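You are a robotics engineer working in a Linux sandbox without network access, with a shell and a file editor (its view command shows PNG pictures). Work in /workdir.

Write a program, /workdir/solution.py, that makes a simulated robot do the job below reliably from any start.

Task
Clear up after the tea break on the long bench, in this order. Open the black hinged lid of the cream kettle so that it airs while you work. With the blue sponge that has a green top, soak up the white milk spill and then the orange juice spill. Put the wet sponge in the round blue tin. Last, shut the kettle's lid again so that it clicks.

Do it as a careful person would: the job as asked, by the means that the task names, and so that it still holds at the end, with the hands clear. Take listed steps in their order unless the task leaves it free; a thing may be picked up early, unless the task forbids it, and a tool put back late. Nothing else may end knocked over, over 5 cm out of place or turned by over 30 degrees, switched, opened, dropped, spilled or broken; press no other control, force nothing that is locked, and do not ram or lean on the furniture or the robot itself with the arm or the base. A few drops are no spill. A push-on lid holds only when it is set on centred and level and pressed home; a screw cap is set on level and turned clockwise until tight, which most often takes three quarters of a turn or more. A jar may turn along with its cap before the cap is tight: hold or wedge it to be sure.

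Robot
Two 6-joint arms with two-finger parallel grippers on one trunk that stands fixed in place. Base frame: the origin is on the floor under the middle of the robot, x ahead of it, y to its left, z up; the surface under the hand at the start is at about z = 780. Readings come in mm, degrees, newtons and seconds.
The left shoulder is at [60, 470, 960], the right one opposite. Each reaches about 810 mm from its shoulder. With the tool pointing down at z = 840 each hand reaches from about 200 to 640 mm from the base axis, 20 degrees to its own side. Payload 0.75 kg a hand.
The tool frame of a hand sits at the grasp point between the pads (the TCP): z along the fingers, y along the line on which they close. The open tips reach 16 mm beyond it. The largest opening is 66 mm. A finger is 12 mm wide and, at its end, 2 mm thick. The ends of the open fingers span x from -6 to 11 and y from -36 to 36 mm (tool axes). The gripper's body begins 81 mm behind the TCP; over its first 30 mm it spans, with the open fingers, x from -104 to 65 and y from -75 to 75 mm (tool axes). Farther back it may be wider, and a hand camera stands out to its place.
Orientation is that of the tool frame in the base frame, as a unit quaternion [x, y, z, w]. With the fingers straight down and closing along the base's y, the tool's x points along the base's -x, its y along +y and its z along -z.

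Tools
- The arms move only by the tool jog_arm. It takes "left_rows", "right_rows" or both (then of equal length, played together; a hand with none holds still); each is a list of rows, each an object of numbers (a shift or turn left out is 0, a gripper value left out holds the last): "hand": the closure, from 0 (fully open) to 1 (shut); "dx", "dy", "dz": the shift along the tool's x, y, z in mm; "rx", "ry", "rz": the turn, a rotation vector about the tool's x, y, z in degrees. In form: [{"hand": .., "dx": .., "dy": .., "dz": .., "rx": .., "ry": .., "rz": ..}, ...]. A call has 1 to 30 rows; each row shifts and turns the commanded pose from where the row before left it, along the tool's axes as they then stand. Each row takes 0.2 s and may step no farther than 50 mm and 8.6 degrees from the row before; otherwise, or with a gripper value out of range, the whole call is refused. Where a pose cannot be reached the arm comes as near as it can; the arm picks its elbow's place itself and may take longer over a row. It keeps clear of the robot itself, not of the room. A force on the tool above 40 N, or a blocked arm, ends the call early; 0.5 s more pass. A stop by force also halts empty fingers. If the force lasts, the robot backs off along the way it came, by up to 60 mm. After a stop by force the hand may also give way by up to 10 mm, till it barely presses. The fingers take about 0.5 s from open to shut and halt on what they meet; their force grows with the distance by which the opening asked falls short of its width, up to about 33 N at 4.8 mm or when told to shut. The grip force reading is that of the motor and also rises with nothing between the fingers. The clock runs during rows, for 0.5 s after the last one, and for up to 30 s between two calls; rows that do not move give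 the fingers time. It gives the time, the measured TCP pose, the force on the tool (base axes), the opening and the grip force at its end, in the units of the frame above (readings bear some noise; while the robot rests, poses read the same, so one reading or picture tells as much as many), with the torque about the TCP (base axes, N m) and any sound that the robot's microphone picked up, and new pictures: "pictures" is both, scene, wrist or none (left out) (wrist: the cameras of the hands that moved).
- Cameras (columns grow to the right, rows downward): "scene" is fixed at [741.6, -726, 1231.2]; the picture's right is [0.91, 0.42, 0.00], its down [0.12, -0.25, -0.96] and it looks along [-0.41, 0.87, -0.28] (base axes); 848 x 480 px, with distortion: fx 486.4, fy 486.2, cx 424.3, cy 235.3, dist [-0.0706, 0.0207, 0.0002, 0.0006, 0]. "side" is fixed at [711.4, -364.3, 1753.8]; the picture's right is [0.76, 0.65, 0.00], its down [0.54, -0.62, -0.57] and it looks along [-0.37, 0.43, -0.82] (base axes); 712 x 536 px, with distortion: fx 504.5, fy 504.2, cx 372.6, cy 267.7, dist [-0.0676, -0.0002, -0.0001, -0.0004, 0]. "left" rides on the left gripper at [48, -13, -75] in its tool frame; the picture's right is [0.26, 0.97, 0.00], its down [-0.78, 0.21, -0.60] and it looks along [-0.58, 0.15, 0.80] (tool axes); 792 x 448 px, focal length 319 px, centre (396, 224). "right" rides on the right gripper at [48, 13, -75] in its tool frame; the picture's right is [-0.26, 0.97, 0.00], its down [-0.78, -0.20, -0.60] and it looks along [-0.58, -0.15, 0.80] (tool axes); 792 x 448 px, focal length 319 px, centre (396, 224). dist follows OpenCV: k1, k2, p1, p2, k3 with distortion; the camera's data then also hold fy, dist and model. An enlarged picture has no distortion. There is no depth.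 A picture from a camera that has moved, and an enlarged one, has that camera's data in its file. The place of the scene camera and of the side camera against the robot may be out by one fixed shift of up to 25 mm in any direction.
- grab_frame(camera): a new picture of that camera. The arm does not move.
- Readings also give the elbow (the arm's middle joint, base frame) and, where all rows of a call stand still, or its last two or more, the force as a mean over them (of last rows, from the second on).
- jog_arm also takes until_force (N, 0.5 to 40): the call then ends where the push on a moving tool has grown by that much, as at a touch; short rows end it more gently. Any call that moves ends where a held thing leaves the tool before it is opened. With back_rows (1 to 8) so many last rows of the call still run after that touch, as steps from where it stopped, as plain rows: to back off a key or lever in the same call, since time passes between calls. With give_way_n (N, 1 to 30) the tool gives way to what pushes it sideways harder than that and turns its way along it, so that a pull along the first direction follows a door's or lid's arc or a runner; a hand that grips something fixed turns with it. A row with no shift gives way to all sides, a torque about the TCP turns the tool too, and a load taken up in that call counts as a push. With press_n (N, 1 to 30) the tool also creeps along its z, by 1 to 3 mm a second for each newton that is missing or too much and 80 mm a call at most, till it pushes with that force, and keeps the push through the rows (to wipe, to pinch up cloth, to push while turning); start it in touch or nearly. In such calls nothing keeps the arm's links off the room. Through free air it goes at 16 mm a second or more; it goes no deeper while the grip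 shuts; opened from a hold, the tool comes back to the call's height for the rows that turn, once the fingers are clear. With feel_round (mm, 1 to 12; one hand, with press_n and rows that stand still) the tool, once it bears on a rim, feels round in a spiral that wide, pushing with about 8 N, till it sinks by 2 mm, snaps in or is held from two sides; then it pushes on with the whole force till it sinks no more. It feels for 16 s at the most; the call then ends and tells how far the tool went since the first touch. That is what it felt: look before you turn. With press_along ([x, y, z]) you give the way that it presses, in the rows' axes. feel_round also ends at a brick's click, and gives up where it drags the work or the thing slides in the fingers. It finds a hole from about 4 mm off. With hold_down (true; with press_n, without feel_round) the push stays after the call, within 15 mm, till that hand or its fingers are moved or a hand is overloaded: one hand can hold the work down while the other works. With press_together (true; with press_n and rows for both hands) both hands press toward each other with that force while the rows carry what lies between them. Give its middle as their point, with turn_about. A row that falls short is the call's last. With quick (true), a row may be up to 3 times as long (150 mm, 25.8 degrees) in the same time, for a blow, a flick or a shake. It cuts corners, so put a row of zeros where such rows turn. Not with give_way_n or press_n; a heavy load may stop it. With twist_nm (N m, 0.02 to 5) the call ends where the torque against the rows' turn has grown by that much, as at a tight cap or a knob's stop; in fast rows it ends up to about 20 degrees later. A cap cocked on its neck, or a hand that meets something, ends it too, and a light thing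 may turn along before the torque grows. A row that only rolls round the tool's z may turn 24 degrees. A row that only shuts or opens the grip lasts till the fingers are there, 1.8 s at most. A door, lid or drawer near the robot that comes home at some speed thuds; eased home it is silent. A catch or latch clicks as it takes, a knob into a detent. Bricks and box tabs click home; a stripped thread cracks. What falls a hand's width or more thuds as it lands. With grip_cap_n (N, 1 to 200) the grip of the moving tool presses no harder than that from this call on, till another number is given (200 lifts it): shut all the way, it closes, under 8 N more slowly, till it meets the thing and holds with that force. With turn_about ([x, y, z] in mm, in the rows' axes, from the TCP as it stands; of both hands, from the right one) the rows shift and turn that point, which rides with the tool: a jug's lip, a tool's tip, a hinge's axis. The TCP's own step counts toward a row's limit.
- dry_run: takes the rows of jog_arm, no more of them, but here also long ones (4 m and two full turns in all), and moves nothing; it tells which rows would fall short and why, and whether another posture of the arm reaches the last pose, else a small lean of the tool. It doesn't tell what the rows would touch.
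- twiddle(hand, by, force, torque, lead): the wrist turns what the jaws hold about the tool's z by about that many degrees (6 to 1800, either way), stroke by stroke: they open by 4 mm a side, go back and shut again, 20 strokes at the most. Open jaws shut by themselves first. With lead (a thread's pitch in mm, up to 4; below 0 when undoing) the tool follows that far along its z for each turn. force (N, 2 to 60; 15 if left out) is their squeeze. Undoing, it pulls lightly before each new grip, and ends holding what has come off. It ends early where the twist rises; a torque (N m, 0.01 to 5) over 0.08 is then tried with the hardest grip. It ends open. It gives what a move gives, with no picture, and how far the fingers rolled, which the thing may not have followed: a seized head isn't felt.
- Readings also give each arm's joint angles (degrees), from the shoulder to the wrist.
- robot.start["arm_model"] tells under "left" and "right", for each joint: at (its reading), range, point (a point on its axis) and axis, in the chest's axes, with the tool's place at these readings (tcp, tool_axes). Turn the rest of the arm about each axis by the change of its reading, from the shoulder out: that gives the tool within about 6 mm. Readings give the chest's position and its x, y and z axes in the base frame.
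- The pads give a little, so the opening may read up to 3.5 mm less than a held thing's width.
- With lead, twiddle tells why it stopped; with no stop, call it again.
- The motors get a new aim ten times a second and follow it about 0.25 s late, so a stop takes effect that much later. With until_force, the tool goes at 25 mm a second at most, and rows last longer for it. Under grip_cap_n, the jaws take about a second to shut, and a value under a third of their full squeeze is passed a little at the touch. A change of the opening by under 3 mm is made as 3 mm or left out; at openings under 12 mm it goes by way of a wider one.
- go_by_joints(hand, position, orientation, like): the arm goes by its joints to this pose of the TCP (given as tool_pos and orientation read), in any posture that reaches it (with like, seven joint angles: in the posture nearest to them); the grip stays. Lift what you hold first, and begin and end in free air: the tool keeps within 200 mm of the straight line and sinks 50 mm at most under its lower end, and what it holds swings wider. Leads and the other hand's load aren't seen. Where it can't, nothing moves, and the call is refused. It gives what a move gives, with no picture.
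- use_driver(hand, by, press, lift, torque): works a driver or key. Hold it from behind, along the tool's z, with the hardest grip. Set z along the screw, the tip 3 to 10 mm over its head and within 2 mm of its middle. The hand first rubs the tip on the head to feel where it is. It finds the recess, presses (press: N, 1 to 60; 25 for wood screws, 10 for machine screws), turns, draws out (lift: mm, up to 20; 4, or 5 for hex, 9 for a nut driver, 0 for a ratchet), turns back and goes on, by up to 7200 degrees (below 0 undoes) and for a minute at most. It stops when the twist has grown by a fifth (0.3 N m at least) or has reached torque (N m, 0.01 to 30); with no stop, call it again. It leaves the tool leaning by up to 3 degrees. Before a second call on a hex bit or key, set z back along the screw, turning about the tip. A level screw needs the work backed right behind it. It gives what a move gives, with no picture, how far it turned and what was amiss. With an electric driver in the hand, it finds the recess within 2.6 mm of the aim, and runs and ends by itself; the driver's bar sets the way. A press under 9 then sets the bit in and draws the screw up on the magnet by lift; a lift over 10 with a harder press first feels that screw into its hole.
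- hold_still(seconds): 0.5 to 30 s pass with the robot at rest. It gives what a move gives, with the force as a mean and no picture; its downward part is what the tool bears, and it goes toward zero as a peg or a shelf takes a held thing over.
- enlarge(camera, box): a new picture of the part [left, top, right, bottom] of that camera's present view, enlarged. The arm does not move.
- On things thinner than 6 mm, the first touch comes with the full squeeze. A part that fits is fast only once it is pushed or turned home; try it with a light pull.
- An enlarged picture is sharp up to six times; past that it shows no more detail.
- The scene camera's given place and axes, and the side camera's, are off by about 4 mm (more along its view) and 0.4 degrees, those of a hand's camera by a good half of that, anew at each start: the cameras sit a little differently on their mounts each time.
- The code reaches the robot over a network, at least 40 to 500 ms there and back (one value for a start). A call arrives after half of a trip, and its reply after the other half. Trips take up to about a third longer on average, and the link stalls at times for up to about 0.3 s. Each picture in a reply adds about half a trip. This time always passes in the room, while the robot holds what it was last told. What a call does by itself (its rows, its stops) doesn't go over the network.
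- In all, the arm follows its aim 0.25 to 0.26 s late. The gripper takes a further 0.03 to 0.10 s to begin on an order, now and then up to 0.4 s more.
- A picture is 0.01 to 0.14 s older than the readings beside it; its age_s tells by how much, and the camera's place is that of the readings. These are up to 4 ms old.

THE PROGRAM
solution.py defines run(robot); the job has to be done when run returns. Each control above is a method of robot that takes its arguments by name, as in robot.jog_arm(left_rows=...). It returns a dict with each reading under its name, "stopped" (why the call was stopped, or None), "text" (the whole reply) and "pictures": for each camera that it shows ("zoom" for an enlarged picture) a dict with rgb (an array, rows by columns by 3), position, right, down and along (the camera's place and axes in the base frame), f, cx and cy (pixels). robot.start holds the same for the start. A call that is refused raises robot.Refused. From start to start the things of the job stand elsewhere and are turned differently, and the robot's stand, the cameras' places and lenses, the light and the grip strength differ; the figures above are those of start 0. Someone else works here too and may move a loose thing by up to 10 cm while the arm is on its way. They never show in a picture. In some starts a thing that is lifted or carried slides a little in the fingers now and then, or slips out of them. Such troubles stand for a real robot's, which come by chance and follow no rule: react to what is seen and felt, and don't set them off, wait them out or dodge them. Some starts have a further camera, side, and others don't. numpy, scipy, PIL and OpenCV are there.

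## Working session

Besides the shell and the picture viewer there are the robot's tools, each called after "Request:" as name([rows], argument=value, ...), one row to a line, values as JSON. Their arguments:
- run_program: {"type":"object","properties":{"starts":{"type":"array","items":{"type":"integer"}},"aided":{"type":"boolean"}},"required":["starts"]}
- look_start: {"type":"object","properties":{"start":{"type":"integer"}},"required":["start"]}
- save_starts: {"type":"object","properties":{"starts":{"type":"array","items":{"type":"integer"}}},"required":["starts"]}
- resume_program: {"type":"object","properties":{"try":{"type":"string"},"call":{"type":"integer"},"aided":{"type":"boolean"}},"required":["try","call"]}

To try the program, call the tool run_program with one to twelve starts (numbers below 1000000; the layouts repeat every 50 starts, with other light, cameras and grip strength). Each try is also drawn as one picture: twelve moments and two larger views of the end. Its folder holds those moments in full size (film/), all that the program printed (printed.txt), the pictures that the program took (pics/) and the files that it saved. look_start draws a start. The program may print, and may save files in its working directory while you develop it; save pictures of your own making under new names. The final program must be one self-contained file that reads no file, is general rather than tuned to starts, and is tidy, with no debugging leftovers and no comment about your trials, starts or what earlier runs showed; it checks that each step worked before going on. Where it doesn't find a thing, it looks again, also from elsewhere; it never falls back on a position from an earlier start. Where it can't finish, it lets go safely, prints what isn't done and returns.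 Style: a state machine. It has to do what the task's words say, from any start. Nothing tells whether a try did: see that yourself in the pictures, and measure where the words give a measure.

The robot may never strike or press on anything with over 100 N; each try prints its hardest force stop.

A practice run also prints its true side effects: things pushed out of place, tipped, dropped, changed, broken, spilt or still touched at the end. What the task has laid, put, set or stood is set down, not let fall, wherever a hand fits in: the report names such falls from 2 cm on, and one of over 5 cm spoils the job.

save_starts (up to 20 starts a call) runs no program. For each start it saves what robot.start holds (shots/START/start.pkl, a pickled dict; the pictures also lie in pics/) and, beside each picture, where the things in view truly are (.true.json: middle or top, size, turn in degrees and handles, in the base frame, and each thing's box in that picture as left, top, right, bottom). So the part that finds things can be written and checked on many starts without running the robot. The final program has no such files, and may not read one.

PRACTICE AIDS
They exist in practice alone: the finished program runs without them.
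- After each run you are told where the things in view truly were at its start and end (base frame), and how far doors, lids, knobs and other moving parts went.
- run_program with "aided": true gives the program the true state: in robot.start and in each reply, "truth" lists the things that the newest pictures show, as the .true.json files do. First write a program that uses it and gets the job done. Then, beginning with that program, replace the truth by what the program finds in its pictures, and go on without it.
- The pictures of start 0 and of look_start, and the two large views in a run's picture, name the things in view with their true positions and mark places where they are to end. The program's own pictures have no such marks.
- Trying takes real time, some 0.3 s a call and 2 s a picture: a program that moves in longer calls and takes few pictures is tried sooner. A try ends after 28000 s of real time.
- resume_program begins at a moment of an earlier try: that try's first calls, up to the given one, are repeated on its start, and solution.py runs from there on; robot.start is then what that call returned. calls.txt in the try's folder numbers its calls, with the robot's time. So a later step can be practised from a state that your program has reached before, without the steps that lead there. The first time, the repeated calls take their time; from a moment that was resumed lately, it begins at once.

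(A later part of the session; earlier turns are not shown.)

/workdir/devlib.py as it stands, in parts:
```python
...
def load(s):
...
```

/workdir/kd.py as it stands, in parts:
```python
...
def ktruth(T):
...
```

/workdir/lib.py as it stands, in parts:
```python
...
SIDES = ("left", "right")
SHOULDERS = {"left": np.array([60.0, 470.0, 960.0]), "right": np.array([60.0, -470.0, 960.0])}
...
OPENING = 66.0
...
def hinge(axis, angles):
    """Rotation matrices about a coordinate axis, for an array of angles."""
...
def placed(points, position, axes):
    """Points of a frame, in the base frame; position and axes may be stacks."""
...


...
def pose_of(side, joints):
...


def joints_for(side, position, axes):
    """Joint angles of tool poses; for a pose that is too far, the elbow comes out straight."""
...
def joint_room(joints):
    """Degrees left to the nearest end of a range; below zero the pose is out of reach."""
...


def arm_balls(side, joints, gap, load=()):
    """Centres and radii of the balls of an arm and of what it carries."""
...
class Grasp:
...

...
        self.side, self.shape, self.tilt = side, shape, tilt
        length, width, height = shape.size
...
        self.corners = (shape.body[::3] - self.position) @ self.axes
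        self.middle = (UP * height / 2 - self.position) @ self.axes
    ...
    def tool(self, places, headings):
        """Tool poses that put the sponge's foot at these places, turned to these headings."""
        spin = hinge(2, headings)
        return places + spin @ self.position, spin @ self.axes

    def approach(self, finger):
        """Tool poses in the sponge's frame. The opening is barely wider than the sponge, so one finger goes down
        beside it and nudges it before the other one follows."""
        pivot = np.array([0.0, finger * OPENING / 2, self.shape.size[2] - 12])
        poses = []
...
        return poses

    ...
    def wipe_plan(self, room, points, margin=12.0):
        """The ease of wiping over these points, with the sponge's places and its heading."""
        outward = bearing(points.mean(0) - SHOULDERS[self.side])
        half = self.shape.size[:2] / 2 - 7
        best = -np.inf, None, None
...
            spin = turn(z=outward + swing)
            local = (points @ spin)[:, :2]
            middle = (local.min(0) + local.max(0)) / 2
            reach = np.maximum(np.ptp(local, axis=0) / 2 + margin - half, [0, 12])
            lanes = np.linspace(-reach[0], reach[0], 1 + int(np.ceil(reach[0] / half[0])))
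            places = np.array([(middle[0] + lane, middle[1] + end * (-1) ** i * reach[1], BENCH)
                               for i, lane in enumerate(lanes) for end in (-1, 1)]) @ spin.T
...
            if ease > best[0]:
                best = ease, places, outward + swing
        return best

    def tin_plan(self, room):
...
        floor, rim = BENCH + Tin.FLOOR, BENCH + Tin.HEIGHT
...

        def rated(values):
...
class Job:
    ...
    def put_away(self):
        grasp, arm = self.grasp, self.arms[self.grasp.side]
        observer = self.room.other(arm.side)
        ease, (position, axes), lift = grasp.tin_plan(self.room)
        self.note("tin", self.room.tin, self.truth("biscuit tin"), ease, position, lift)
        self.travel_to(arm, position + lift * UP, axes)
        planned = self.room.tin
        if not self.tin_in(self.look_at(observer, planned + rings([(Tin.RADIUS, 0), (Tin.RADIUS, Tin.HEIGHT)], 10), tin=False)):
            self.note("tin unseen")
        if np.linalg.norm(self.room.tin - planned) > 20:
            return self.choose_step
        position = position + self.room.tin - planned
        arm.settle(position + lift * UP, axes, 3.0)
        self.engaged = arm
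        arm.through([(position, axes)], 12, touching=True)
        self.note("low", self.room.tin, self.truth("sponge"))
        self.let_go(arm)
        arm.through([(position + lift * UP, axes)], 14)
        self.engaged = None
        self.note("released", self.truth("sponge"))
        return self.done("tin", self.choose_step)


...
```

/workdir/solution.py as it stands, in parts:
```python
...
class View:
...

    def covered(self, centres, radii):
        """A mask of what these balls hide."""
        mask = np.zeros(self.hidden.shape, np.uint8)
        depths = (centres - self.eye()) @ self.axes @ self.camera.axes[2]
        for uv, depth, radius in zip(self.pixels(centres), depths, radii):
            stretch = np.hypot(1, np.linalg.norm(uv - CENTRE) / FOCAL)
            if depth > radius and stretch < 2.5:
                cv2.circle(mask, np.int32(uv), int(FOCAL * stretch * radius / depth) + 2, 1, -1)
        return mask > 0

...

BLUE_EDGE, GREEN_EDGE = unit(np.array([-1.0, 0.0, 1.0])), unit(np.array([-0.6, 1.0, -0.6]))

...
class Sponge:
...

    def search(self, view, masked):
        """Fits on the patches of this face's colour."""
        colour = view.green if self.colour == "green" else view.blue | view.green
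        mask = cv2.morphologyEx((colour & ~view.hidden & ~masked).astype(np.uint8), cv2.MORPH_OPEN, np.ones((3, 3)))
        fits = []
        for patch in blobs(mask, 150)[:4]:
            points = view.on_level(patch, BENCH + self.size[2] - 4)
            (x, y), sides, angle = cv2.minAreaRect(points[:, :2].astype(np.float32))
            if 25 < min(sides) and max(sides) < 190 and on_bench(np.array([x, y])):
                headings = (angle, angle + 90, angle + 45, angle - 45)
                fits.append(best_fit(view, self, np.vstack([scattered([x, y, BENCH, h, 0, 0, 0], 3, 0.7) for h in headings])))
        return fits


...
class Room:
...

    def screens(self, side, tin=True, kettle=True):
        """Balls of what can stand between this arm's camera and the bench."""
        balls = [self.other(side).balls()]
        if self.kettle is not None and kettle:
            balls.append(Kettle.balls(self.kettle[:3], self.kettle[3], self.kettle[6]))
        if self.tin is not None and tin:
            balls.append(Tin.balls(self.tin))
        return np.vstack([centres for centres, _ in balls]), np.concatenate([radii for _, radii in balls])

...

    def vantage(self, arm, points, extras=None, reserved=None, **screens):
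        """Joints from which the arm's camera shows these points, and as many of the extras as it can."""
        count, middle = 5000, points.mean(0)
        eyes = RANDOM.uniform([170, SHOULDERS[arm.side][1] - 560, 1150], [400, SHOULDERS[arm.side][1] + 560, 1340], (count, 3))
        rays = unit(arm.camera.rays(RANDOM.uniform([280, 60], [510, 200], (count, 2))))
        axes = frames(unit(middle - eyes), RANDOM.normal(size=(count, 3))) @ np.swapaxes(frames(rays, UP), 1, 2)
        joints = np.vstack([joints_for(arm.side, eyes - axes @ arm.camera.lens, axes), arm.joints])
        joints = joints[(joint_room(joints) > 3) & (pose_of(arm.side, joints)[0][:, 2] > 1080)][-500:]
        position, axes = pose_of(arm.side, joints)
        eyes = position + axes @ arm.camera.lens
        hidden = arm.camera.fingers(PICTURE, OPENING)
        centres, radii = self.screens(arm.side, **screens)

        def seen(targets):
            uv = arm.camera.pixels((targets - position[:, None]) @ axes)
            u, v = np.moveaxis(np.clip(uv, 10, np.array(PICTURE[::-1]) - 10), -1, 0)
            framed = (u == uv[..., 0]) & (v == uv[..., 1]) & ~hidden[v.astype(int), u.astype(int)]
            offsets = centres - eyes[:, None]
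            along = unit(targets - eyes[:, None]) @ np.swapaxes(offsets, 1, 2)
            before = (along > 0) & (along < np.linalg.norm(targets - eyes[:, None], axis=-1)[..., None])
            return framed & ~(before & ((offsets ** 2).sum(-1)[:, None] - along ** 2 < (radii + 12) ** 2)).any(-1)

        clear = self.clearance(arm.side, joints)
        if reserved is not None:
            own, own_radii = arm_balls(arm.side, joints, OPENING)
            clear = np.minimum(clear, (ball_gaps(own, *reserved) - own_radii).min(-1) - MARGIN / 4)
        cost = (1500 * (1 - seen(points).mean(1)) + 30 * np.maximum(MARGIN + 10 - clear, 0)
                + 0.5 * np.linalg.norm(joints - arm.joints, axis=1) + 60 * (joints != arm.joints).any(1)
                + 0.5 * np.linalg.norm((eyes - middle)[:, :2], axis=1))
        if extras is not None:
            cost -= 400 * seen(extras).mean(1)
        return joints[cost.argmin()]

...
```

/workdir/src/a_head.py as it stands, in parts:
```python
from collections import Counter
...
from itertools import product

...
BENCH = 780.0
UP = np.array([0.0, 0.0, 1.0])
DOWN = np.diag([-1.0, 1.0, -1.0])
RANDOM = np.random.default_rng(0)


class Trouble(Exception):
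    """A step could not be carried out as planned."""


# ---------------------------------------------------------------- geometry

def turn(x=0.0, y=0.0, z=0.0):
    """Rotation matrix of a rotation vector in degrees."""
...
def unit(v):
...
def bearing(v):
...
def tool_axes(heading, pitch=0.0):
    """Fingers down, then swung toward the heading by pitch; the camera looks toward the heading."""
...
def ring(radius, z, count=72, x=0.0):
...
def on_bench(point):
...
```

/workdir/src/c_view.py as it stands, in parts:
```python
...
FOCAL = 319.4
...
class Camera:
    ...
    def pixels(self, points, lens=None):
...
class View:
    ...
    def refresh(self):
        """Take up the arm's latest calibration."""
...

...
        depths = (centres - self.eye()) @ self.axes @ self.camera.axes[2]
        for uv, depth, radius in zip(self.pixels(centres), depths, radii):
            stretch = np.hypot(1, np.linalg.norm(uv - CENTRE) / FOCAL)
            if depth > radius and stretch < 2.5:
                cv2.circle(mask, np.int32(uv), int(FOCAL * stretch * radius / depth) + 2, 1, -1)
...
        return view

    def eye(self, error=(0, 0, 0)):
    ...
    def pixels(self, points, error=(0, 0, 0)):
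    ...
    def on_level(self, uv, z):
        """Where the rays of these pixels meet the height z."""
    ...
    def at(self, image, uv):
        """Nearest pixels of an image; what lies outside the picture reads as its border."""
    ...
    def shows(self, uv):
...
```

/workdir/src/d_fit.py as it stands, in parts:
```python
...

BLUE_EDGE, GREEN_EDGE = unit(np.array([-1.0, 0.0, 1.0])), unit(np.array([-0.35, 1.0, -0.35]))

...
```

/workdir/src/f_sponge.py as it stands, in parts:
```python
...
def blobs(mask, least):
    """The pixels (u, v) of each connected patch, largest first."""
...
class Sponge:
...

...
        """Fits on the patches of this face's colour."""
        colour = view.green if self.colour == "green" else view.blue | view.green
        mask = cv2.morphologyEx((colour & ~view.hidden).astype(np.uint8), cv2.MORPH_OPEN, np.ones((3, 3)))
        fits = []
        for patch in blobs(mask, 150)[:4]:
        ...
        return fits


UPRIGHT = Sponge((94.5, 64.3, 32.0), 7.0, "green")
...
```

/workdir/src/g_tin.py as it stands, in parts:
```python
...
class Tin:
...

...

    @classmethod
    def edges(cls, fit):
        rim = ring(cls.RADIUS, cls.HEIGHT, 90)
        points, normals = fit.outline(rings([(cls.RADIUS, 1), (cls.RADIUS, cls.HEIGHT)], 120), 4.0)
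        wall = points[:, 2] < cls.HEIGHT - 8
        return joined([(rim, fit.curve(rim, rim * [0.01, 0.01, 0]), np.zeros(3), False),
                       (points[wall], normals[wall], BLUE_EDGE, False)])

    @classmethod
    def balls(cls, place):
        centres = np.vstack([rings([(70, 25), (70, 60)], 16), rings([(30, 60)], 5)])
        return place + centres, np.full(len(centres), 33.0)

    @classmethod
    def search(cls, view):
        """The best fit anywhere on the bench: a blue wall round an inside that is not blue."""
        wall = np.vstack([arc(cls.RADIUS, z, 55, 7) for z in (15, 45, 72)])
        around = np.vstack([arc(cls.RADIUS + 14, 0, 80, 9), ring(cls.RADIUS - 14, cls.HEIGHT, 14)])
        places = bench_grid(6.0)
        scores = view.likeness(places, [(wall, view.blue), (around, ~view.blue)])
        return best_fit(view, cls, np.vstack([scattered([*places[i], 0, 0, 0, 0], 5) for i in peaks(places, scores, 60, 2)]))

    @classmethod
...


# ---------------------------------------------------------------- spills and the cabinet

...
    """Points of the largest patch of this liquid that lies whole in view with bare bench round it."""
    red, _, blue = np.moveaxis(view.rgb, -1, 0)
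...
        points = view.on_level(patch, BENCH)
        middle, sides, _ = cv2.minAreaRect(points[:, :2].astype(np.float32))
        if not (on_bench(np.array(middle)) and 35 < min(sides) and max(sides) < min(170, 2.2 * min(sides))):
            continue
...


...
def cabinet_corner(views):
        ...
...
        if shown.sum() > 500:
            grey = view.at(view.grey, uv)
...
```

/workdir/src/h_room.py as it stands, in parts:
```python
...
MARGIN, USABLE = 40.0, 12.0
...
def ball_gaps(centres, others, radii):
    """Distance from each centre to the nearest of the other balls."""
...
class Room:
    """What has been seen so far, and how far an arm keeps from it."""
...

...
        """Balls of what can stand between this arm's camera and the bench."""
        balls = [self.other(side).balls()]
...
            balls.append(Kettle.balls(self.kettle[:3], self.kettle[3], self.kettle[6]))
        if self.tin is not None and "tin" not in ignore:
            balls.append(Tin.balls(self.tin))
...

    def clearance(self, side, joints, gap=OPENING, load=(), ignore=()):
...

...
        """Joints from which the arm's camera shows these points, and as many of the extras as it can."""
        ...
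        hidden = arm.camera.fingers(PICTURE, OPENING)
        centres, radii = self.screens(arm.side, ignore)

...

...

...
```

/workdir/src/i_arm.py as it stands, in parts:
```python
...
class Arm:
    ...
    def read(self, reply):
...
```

```bash
cd /workdir && python - <<'EOF'
import re
def sub(f,a,b,n=1):
    s=open(f).read(); assert s.count(a)>=1,(f,a); open(f,'w').write(s.replace(a,b) if n==0 else s.replace(a,b,n))
sub('src/a_head.py','from itertools import product','from copy import copy\nfrom itertools import product')
# views that leave out what other things hide
sub('src/c_view.py','''    def covered(self, centres, radii):
        """A mask of what these balls hide."""
        mask = np.zeros(self.hidden.shape, np.uint8)
''','''    def behind(self, centres, radii):
        """This view less what these balls hide."""
        self.refresh()
        view, mask = copy(self), self.hidden.astype(np.uint8)
''')
sub('src/c_view.py','''                cv2.circle(mask, np.int32(uv), int(FOCAL * stretch * radius / depth) + 2, 1, -1)
        return mask > 0
''','''                cv2.circle(mask, np.int32(uv), int(FOCAL * stretch * radius / depth) + 2, 1, -1)
        view.hidden = mask > 0
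        return view
''')
sub('src/d_fit.py','np.array([-0.6, 1.0, -0.6])','np.array([-0.35, 1.0, -0.35])')
sub('src/f_sponge.py','def search(self, view, masked):','def search(self, view):')
sub('src/f_sponge.py','(colour & ~view.hidden & ~masked)','(colour & ~view.hidden)')
s=open('src/g_tin.py').read()
i=s.index('\n\n# ---------------------------------------------------------------- spills')
s=s[:i]+'''
    @classmethod
    def holds_sponge(cls, view, place):
        """Whether the sponge's colours show through the tin's mouth."""
        x, y = np.meshgrid(*[np.arange(-cls.RADIUS, cls.RADIUS, 2.0)] * 2)
        mouth = np.stack([x, y, np.full(x.shape, cls.HEIGHT)], -1)[np.hypot(x, y) < cls.RADIUS - 12]
        return view.at((view.green | view.blue) & ~view.hidden, view.pixels(place + mouth)).sum() > 120


# ---------------------------------------------------------------- spills and the cabinet

def spill_in(view, name):
    """Points of the largest patch of this liquid that lies whole in view with bare bench round it."""
    red, _, blue = np.moveaxis(view.rgb, -1, 0)
    colour = view.orange if name == "juice" else view.bright & (red < 1.2 * blue) & (blue < 1.3 * red)
    for patch in blobs(cv2.morphologyEx((colour & ~view.hidden).astype(np.uint8), cv2.MORPH_OPEN, np.ones((3, 3))), 150):
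        points = view.on_level(patch, BENCH)
        middle, sides, _ = cv2.minAreaRect(points[:, :2].astype(np.float32))
        if not (on_bench(np.array(middle)) and 35 < min(sides) and max(sides) < min(170, 2.2 * min(sides))):
            continue
        hull = points[cv2.convexHull(points[:, :2].astype(np.float32), returnPoints=False)[:, 0]]
        outward = unit(hull - [*middle, BENCH])
        whole = view.shows(view.pixels(hull + 5 * outward)).all()
        if whole and view.at(view.bright | view.orange | view.blue, view.pixels(hull + 18 * outward)).mean() < 0.15:
            return points
    return None


def liquid_left(view, name, spill):
    """Points in and round a wiped spill where the liquid still shows."""
    x, y = np.meshgrid(*[np.arange(-120, 121, 2.0)] * 2)
    cells = np.stack([x, y, 0 * x], -1).reshape(-1, 3) + spill.mean(0)
    hull = cv2.convexHull(spill[:, :2].astype(np.float32))
    outside = -np.array([cv2.pointPolygonTest(hull, cell, True) for cell in cells[:, :2].tolist()])
    uv = view.pixels(cells)
    shown, grey = view.shows(uv), view.at(view.grey, uv)
    if shown[outside < 8].mean() < 0.98:
        raise Trouble(f"the place of the {name} is not in view")
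    wet = view.at(view.orange, uv) if name == "juice" else grey > 1.55 * np.median(grey[shown & (outside < 45)])
    return cells[shown & wet & (outside < 22)]


def cabinet_corner(views):
    """The near corner of the black cabinet at the back left; None if no view shows it."""
    step = 6.0
    x, y = np.meshgrid(np.arange(250, 800, step), np.arange(-50, 750, step), indexing="ij")
    cells = np.stack([x, y, np.full(x.shape, BENCH)], -1)
    black, bare = np.zeros(x.shape, bool), np.zeros(x.shape, bool)
    for view in views:
        uv = view.pixels(cells)
        shown = view.shows(uv) & (np.linalg.norm(cells - view.eye(), axis=-1) < 800)
'''+s[s.index('        if shown.sum() > 500:'):]
open('src/g_tin.py','w').write(s)
# Trouble is needed earlier
sub('src/i_arm.py','''class Trouble(Exception):
    """A step could not be carried out as planned."""


''','')
sub('src/a_head.py','''RANDOM = np.random.default_rng(0)

''','''RANDOM = np.random.default_rng(0)


class Trouble(Exception):
    """A step could not be carried out as planned."""

''')
sub('src/h_room.py','''    def screens(self, side, tin=True, kettle=True):''','''    def screens(self, side, ignore=()):''')
sub('src/h_room.py','if self.kettle is not None and kettle:','if self.kettle is not None and "kettle" not in ignore:')
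sub('src/h_room.py','if self.tin is not None and tin:','if self.tin is not None and "tin" not in ignore:')
sub('src/h_room.py','def vantage(self, arm, points, extras=None, reserved=None, **screens):','def vantage(self, arm, points, extras=None, ignore=()):')
sub('src/h_room.py','self.screens(arm.side, **screens)','self.screens(arm.side, ignore)')
sub('src/h_room.py','''        if reserved is not None:
            own, own_radii = arm_balls(arm.side, joints, OPENING)
            clear = np.minimum(clear, (ball_gaps(own, *reserved) - own_radii).min(-1) - MARGIN / 4)
''','')
EOF
cat > src/j_grasp.py <<'EOF'


# ---------------------------------------------------------------- ways to hold the sponge

class Grasp:
    """A hold across the sponge's width, with the hand leaning along its length."""
    TILTS = (0, 15, 30, 40, -20, -35)

    def __init__(self, side, shape, tilt):
        self.side, self.shape, self.tilt = side, shape, tilt
        length, width, height = shape.size
        self.position, self.axes = np.array([-tilt / 6, 0.0, height - 2 - abs(tilt) / 15]), tool_axes(0, tilt)
        self.corners = (shape.body[::3] - self.position) @ self.axes
        self.middle = (UP * height / 2 - self.position) @ self.axes
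        centres = np.array([(x, y, z) for x in np.linspace(16 - length / 2, length / 2 - 16, 3)
                            for y in {16 - width / 2, width / 2 - 16} for z in {16, height - 16}])
        self.load = (np.c_[(centres - self.position) @ self.axes, np.full(len(centres), 17.0)],)

    def tool(self, places, headings):
        """Tool poses that put the sponge's foot at these places, turned to these headings."""
        spin = hinge(2, headings)
        return places + spin @ self.position, spin @ self.axes

    def approach(self, finger):
        """Tool poses in the sponge's frame. The opening is barely wider than the sponge, so one finger goes down
        beside it and nudges it before the other one follows."""
        pivot = np.array([0.0, finger * OPENING / 2, self.shape.size[2] - 12])
        poses = []
        for roll, aside, lift, back in ((0, 0, 8, 57), (14, 6, 8, 26), (14, 6, 8, 0), (14, -2.5, 8, 0), (0, -4, 8, 0), (0, -4, 0, 0)):
            rolled, position = turn(x=-finger * roll), self.position + lift * UP - back * self.axes[:, 2]
            poses.append((pivot + rolled @ (position - pivot) + [0, finger * aside, 0], rolled @ self.axes))
        return poses

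    def pick_ease(self, room, places, headings, finger):
        spin = hinge(2, headings)
        return np.min([room.ease(self.side, joints_for(self.side, places + spin @ position, spin @ axes))
                       for position, axes in self.approach(finger)], 0)

    def hold_ease(self, room, places, headings):
        return room.ease(self.side, joints_for(self.side, *self.tool(places, headings)), 45, self.load)

    def wipe_plan(self, room, points, margin=12.0):
        """The ease of wiping over these points, with the sponge's places and its heading."""
        outward = bearing(points.mean(0) - SHOULDERS[self.side])
        half = self.shape.size[:2] / 2 - 7
        best = -np.inf, None, None
        for swing in range(-180, 180, 10):
            spin = turn(z=outward + swing)
            local = (points @ spin)[:, :2]
            middle = (local.min(0) + local.max(0)) / 2
            reach = np.maximum(np.ptp(local, axis=0) / 2 + margin - half, [0, 12])
            lanes = np.linspace(-reach[0], reach[0], 1 + int(np.ceil(reach[0] / half[0])))
            places = np.array([(middle[0] + lane, middle[1] + end * (-1) ** i * reach[1], BENCH)
                               for i, lane in enumerate(lanes) for end in (-1, 1)]) @ spin.T
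            ease = self.hold_ease(room, places, outward + swing).min() - abs(swing) / 60
            if ease > best[0]:
                best = ease, places, outward + swing
        return best

    def tin_plan(self, room):
        """The ease of laying the sponge in the tin, the joints for that and the turn of the shoulder that lifts it out."""
        floor, rim = BENCH + Tin.FLOOR, BENCH + Tin.HEIGHT
        reach = (room.tin - SHOULDERS[self.side])[:2]
        rise = np.array([0, -np.degrees((rim + 30 - floor) / (np.linalg.norm(reach) - 30)), 0, 0, 0, 0])
        if np.linalg.norm(reach) > 830:
            return -MARGIN, None, rise

        def rated(values):
            x, y, drop, lean, sway, roll = values.T
            axes = turn(z=bearing(reach)) @ hinge(0, sway) @ hinge(1, -lean) @ hinge(2, roll) @ DOWN
            fall = np.abs(drop) - ((self.corners - self.middle) @ axes[:, 2].T).min(0) - 16
            joints = joints_for(self.side, room.tin + np.c_[x, y, Tin.FLOOR + 16 + fall] - axes @ self.middle, axes)
            way = joints[:, None] + np.outer([0, 0.35, 0.7], rise)
            corners = placed(self.corners, *pose_of(self.side, way))
            inside = Tin.RADIUS - np.linalg.norm((corners - room.tin)[..., :2], axis=-1) + np.maximum(corners[..., 2] - rim, 0)
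            centres, radii = arm_balls(self.side, way, OPENING)
            wall = np.hypot(np.linalg.norm((centres - room.tin)[..., :2], axis=-1) - Tin.RADIUS, np.maximum(centres[..., 2] - rim, 0))
            wall = np.minimum(wall, centres[..., 2] - floor) - radii
            eases = np.array([room.clearance(self.side, joints, ignore=("arm", "bench", "sponge", "tin")),
                              USABLE + 4 * joint_room(joints), USABLE + 1.2 * (inside.min((1, 2)) - 10),
                              USABLE + 2 * (wall.min((1, 2)) - 5), USABLE + 1.2 * (36 - fall), USABLE + 16 - np.abs(drop)])
            return np.minimum(eases, MARGIN).mean(0) / 2 + eases.min(0), eases.min(0), joints

        spread = np.array([18.0, 18.0, 3.0, 18.0, 25.0, 30.0])
        values = [0, 0, 0, 22, 0, 0] + RANDOM.normal(size=(1500, 6)) * spread * [1, 1, 1, 1, 1, 5]
        for scale in (0.6, 0.5, 0.4, 0.3, 0.2, 0.12, 0.08, 0.05):
            leaders = values[np.argsort(-rated(values)[0])[:20]]
            values = np.vstack([leaders, np.repeat(leaders, 16, 0) + RANDOM.normal(size=(320, 6)) * spread * scale])
        merit, ease, joints = rated(values)
        return ease[merit.argmax()], joints[merit.argmax()], rise
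EOF
./build.sh; cat > t9.py <<'EOF'
from kd import *
import time,sys
class A:
    def __init__(s,side): s.side=side; s.joints=np.array([0.,-20,85,0,115,0]); s.gap=66; s.load=()
    def balls(s): return arm_balls(s.side,s.joints,66)
for s in (0,0,4,6,11,12,14,16,17,21,21,28,28,30,36,38):
    d,T=load(s); room=Room({k:A(k) for k in SIDES}); room.kettle=np.array(ktruth(T)); room.kettle[6]=82; K=room.kettle[:3]
    room.tin=np.r_[T['biscuit tin']['centre'][:2],780.]; room.cabinet=K[:2]+[95,530]
    t=time.time(); r=f'{s}: '
    for side in SIDES:
        for n,o in(('m',(0,230,0)),('j',(105,380,0))):
            r+=f' {side[0]}{n}'+str([int(max(-1,Grasp(side,UPRIGHT,tl).wipe_plan(room,K+o+ring(46,0,20))[0])) for tl in Grasp.TILTS])
        r+=' T'+str([int(max(-1,Grasp(side,UPRIGHT,tl).tin_plan(room)[0])) for tl in Grasp.TILTS])
    print(r.replace(', ',' ').replace('-1 -1 -1 -1 -1 -1',''),f'{time.time()-t:.1f}')
EOF
python t9.py
```

```text
0:  lm[-1 39 38 38 36 36] lj[39 38 38 38 37 37] T[] rm[39 38 38 38 37 13] rj[] T[16 13 13 15 13 6] 1.3
0:  lm[-1 39 38 38 36 36] lj[39 38 38 38 37 37] T[] rm[39 38 38 38 37 13] rj[] T[16 15 13 15 15 7] 1.2
4:  lm[-1 12 38 38 12 36] lj[9 36 38 38 36 36] T[] rm[39 38 38 38 37 22] rj[-1 -1 -1 25 -1 -1] T[25 19 16 17 21 14] 1.2
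6:  lm[-1 38 38 38 36 36] lj[38 38 38 38 37 37] T[] rm[39 38 29 17 38 17] rj[-1 -1 30 31 -1 20] T[27 26 22 22 23 22] 1.2
11:  lm[-1 38 38 38 36 36] lj[38 38 38 38 37 37] T[] rm[39 38 29 17 38 18] rj[-1 -1 30 31 -1 20] T[25 23 24 24 23 25] 1.2
12:  lm[25 38 38 38 36 36] lj[39 38 38 38 37 37] T[] rm[39 38 16 6 27 -1] rj[-1 -1 -1 12 -1 -1] T[25 22 20 18 21 24] 1.3
14:  lm[] lj[-1 -1 18 27 -1 17] T[] rm[38 38 38 38 38 38] rj[-1 30 38 38 29 36] T[27 27 27 27 27 27] 1.2
16:  lm[38 38 38 38 37 37] lj[39 38 38 38 37 37] T[27 24 18 16 23 24] rm[-1 21 20 11 26 -1] rj[] T[12 12 11 11 11 3] 2.6
17:  lm[-1 38 38 38 36 36] lj[38 38 38 38 37 37] T[] rm[38 38 28 17 38 18] rj[-1 -1 29 30 -1 19] T[26 25 26 26 26 26] 1.2
21:  lm[38 39 38 38 37 36] lj[39 38 38 38 37 37] T[19 16 15 17 18 12] rm[-1 37 38 38 34 15] rj[] T[12 12 12 11 3 -1] 2.1
21:  lm[38 39 38 38 37 36] lj[39 38 38 38 37 37] T[21 17 15 17 17 7] rm[-1 37 38 38 34 15] rj[] T[10 12 11 12 5 -1] 2.0
28:  lm[-1 30 39 38 28 36] lj[-1 38 38 38 36 36] T[] rm[8 38 38 38 36 36] rj[] T[15 16 15 15 8 7] 1.3
28:  lm[-1 30 39 38 28 36] lj[-1 38 38 38 36 36] T[] rm[8 38 38 38 36 36] rj[] T[16 15 14 14 7 8] 1.2
30:  lm[-1 -1 -1 18 -1 -1] lj[-1 -1 24 28 -1 23] T[] rm[39 39 38 38 37 37] rj[-1 -1 -1 29 -1 4] T[26 21 17 16 20 19] 1.3
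36:  lm[25 38 35 38 34 35] lj[38 38 38 38 36 37] T[25 19 15 17 21 10] rm[37 38 16 6 27 -1] rj[-1 -1 -1 1 -1 -1] T[27 22 19 17 22 20] 2.0
38:  lm[-1 13 39 38 13 36] lj[10 36 38 38 36 36] T[] rm[39 38 38 38 37 21] rj[-1 -1 -1 24 -1 -1] T[17 17 13 12 14 16] 1.2
```

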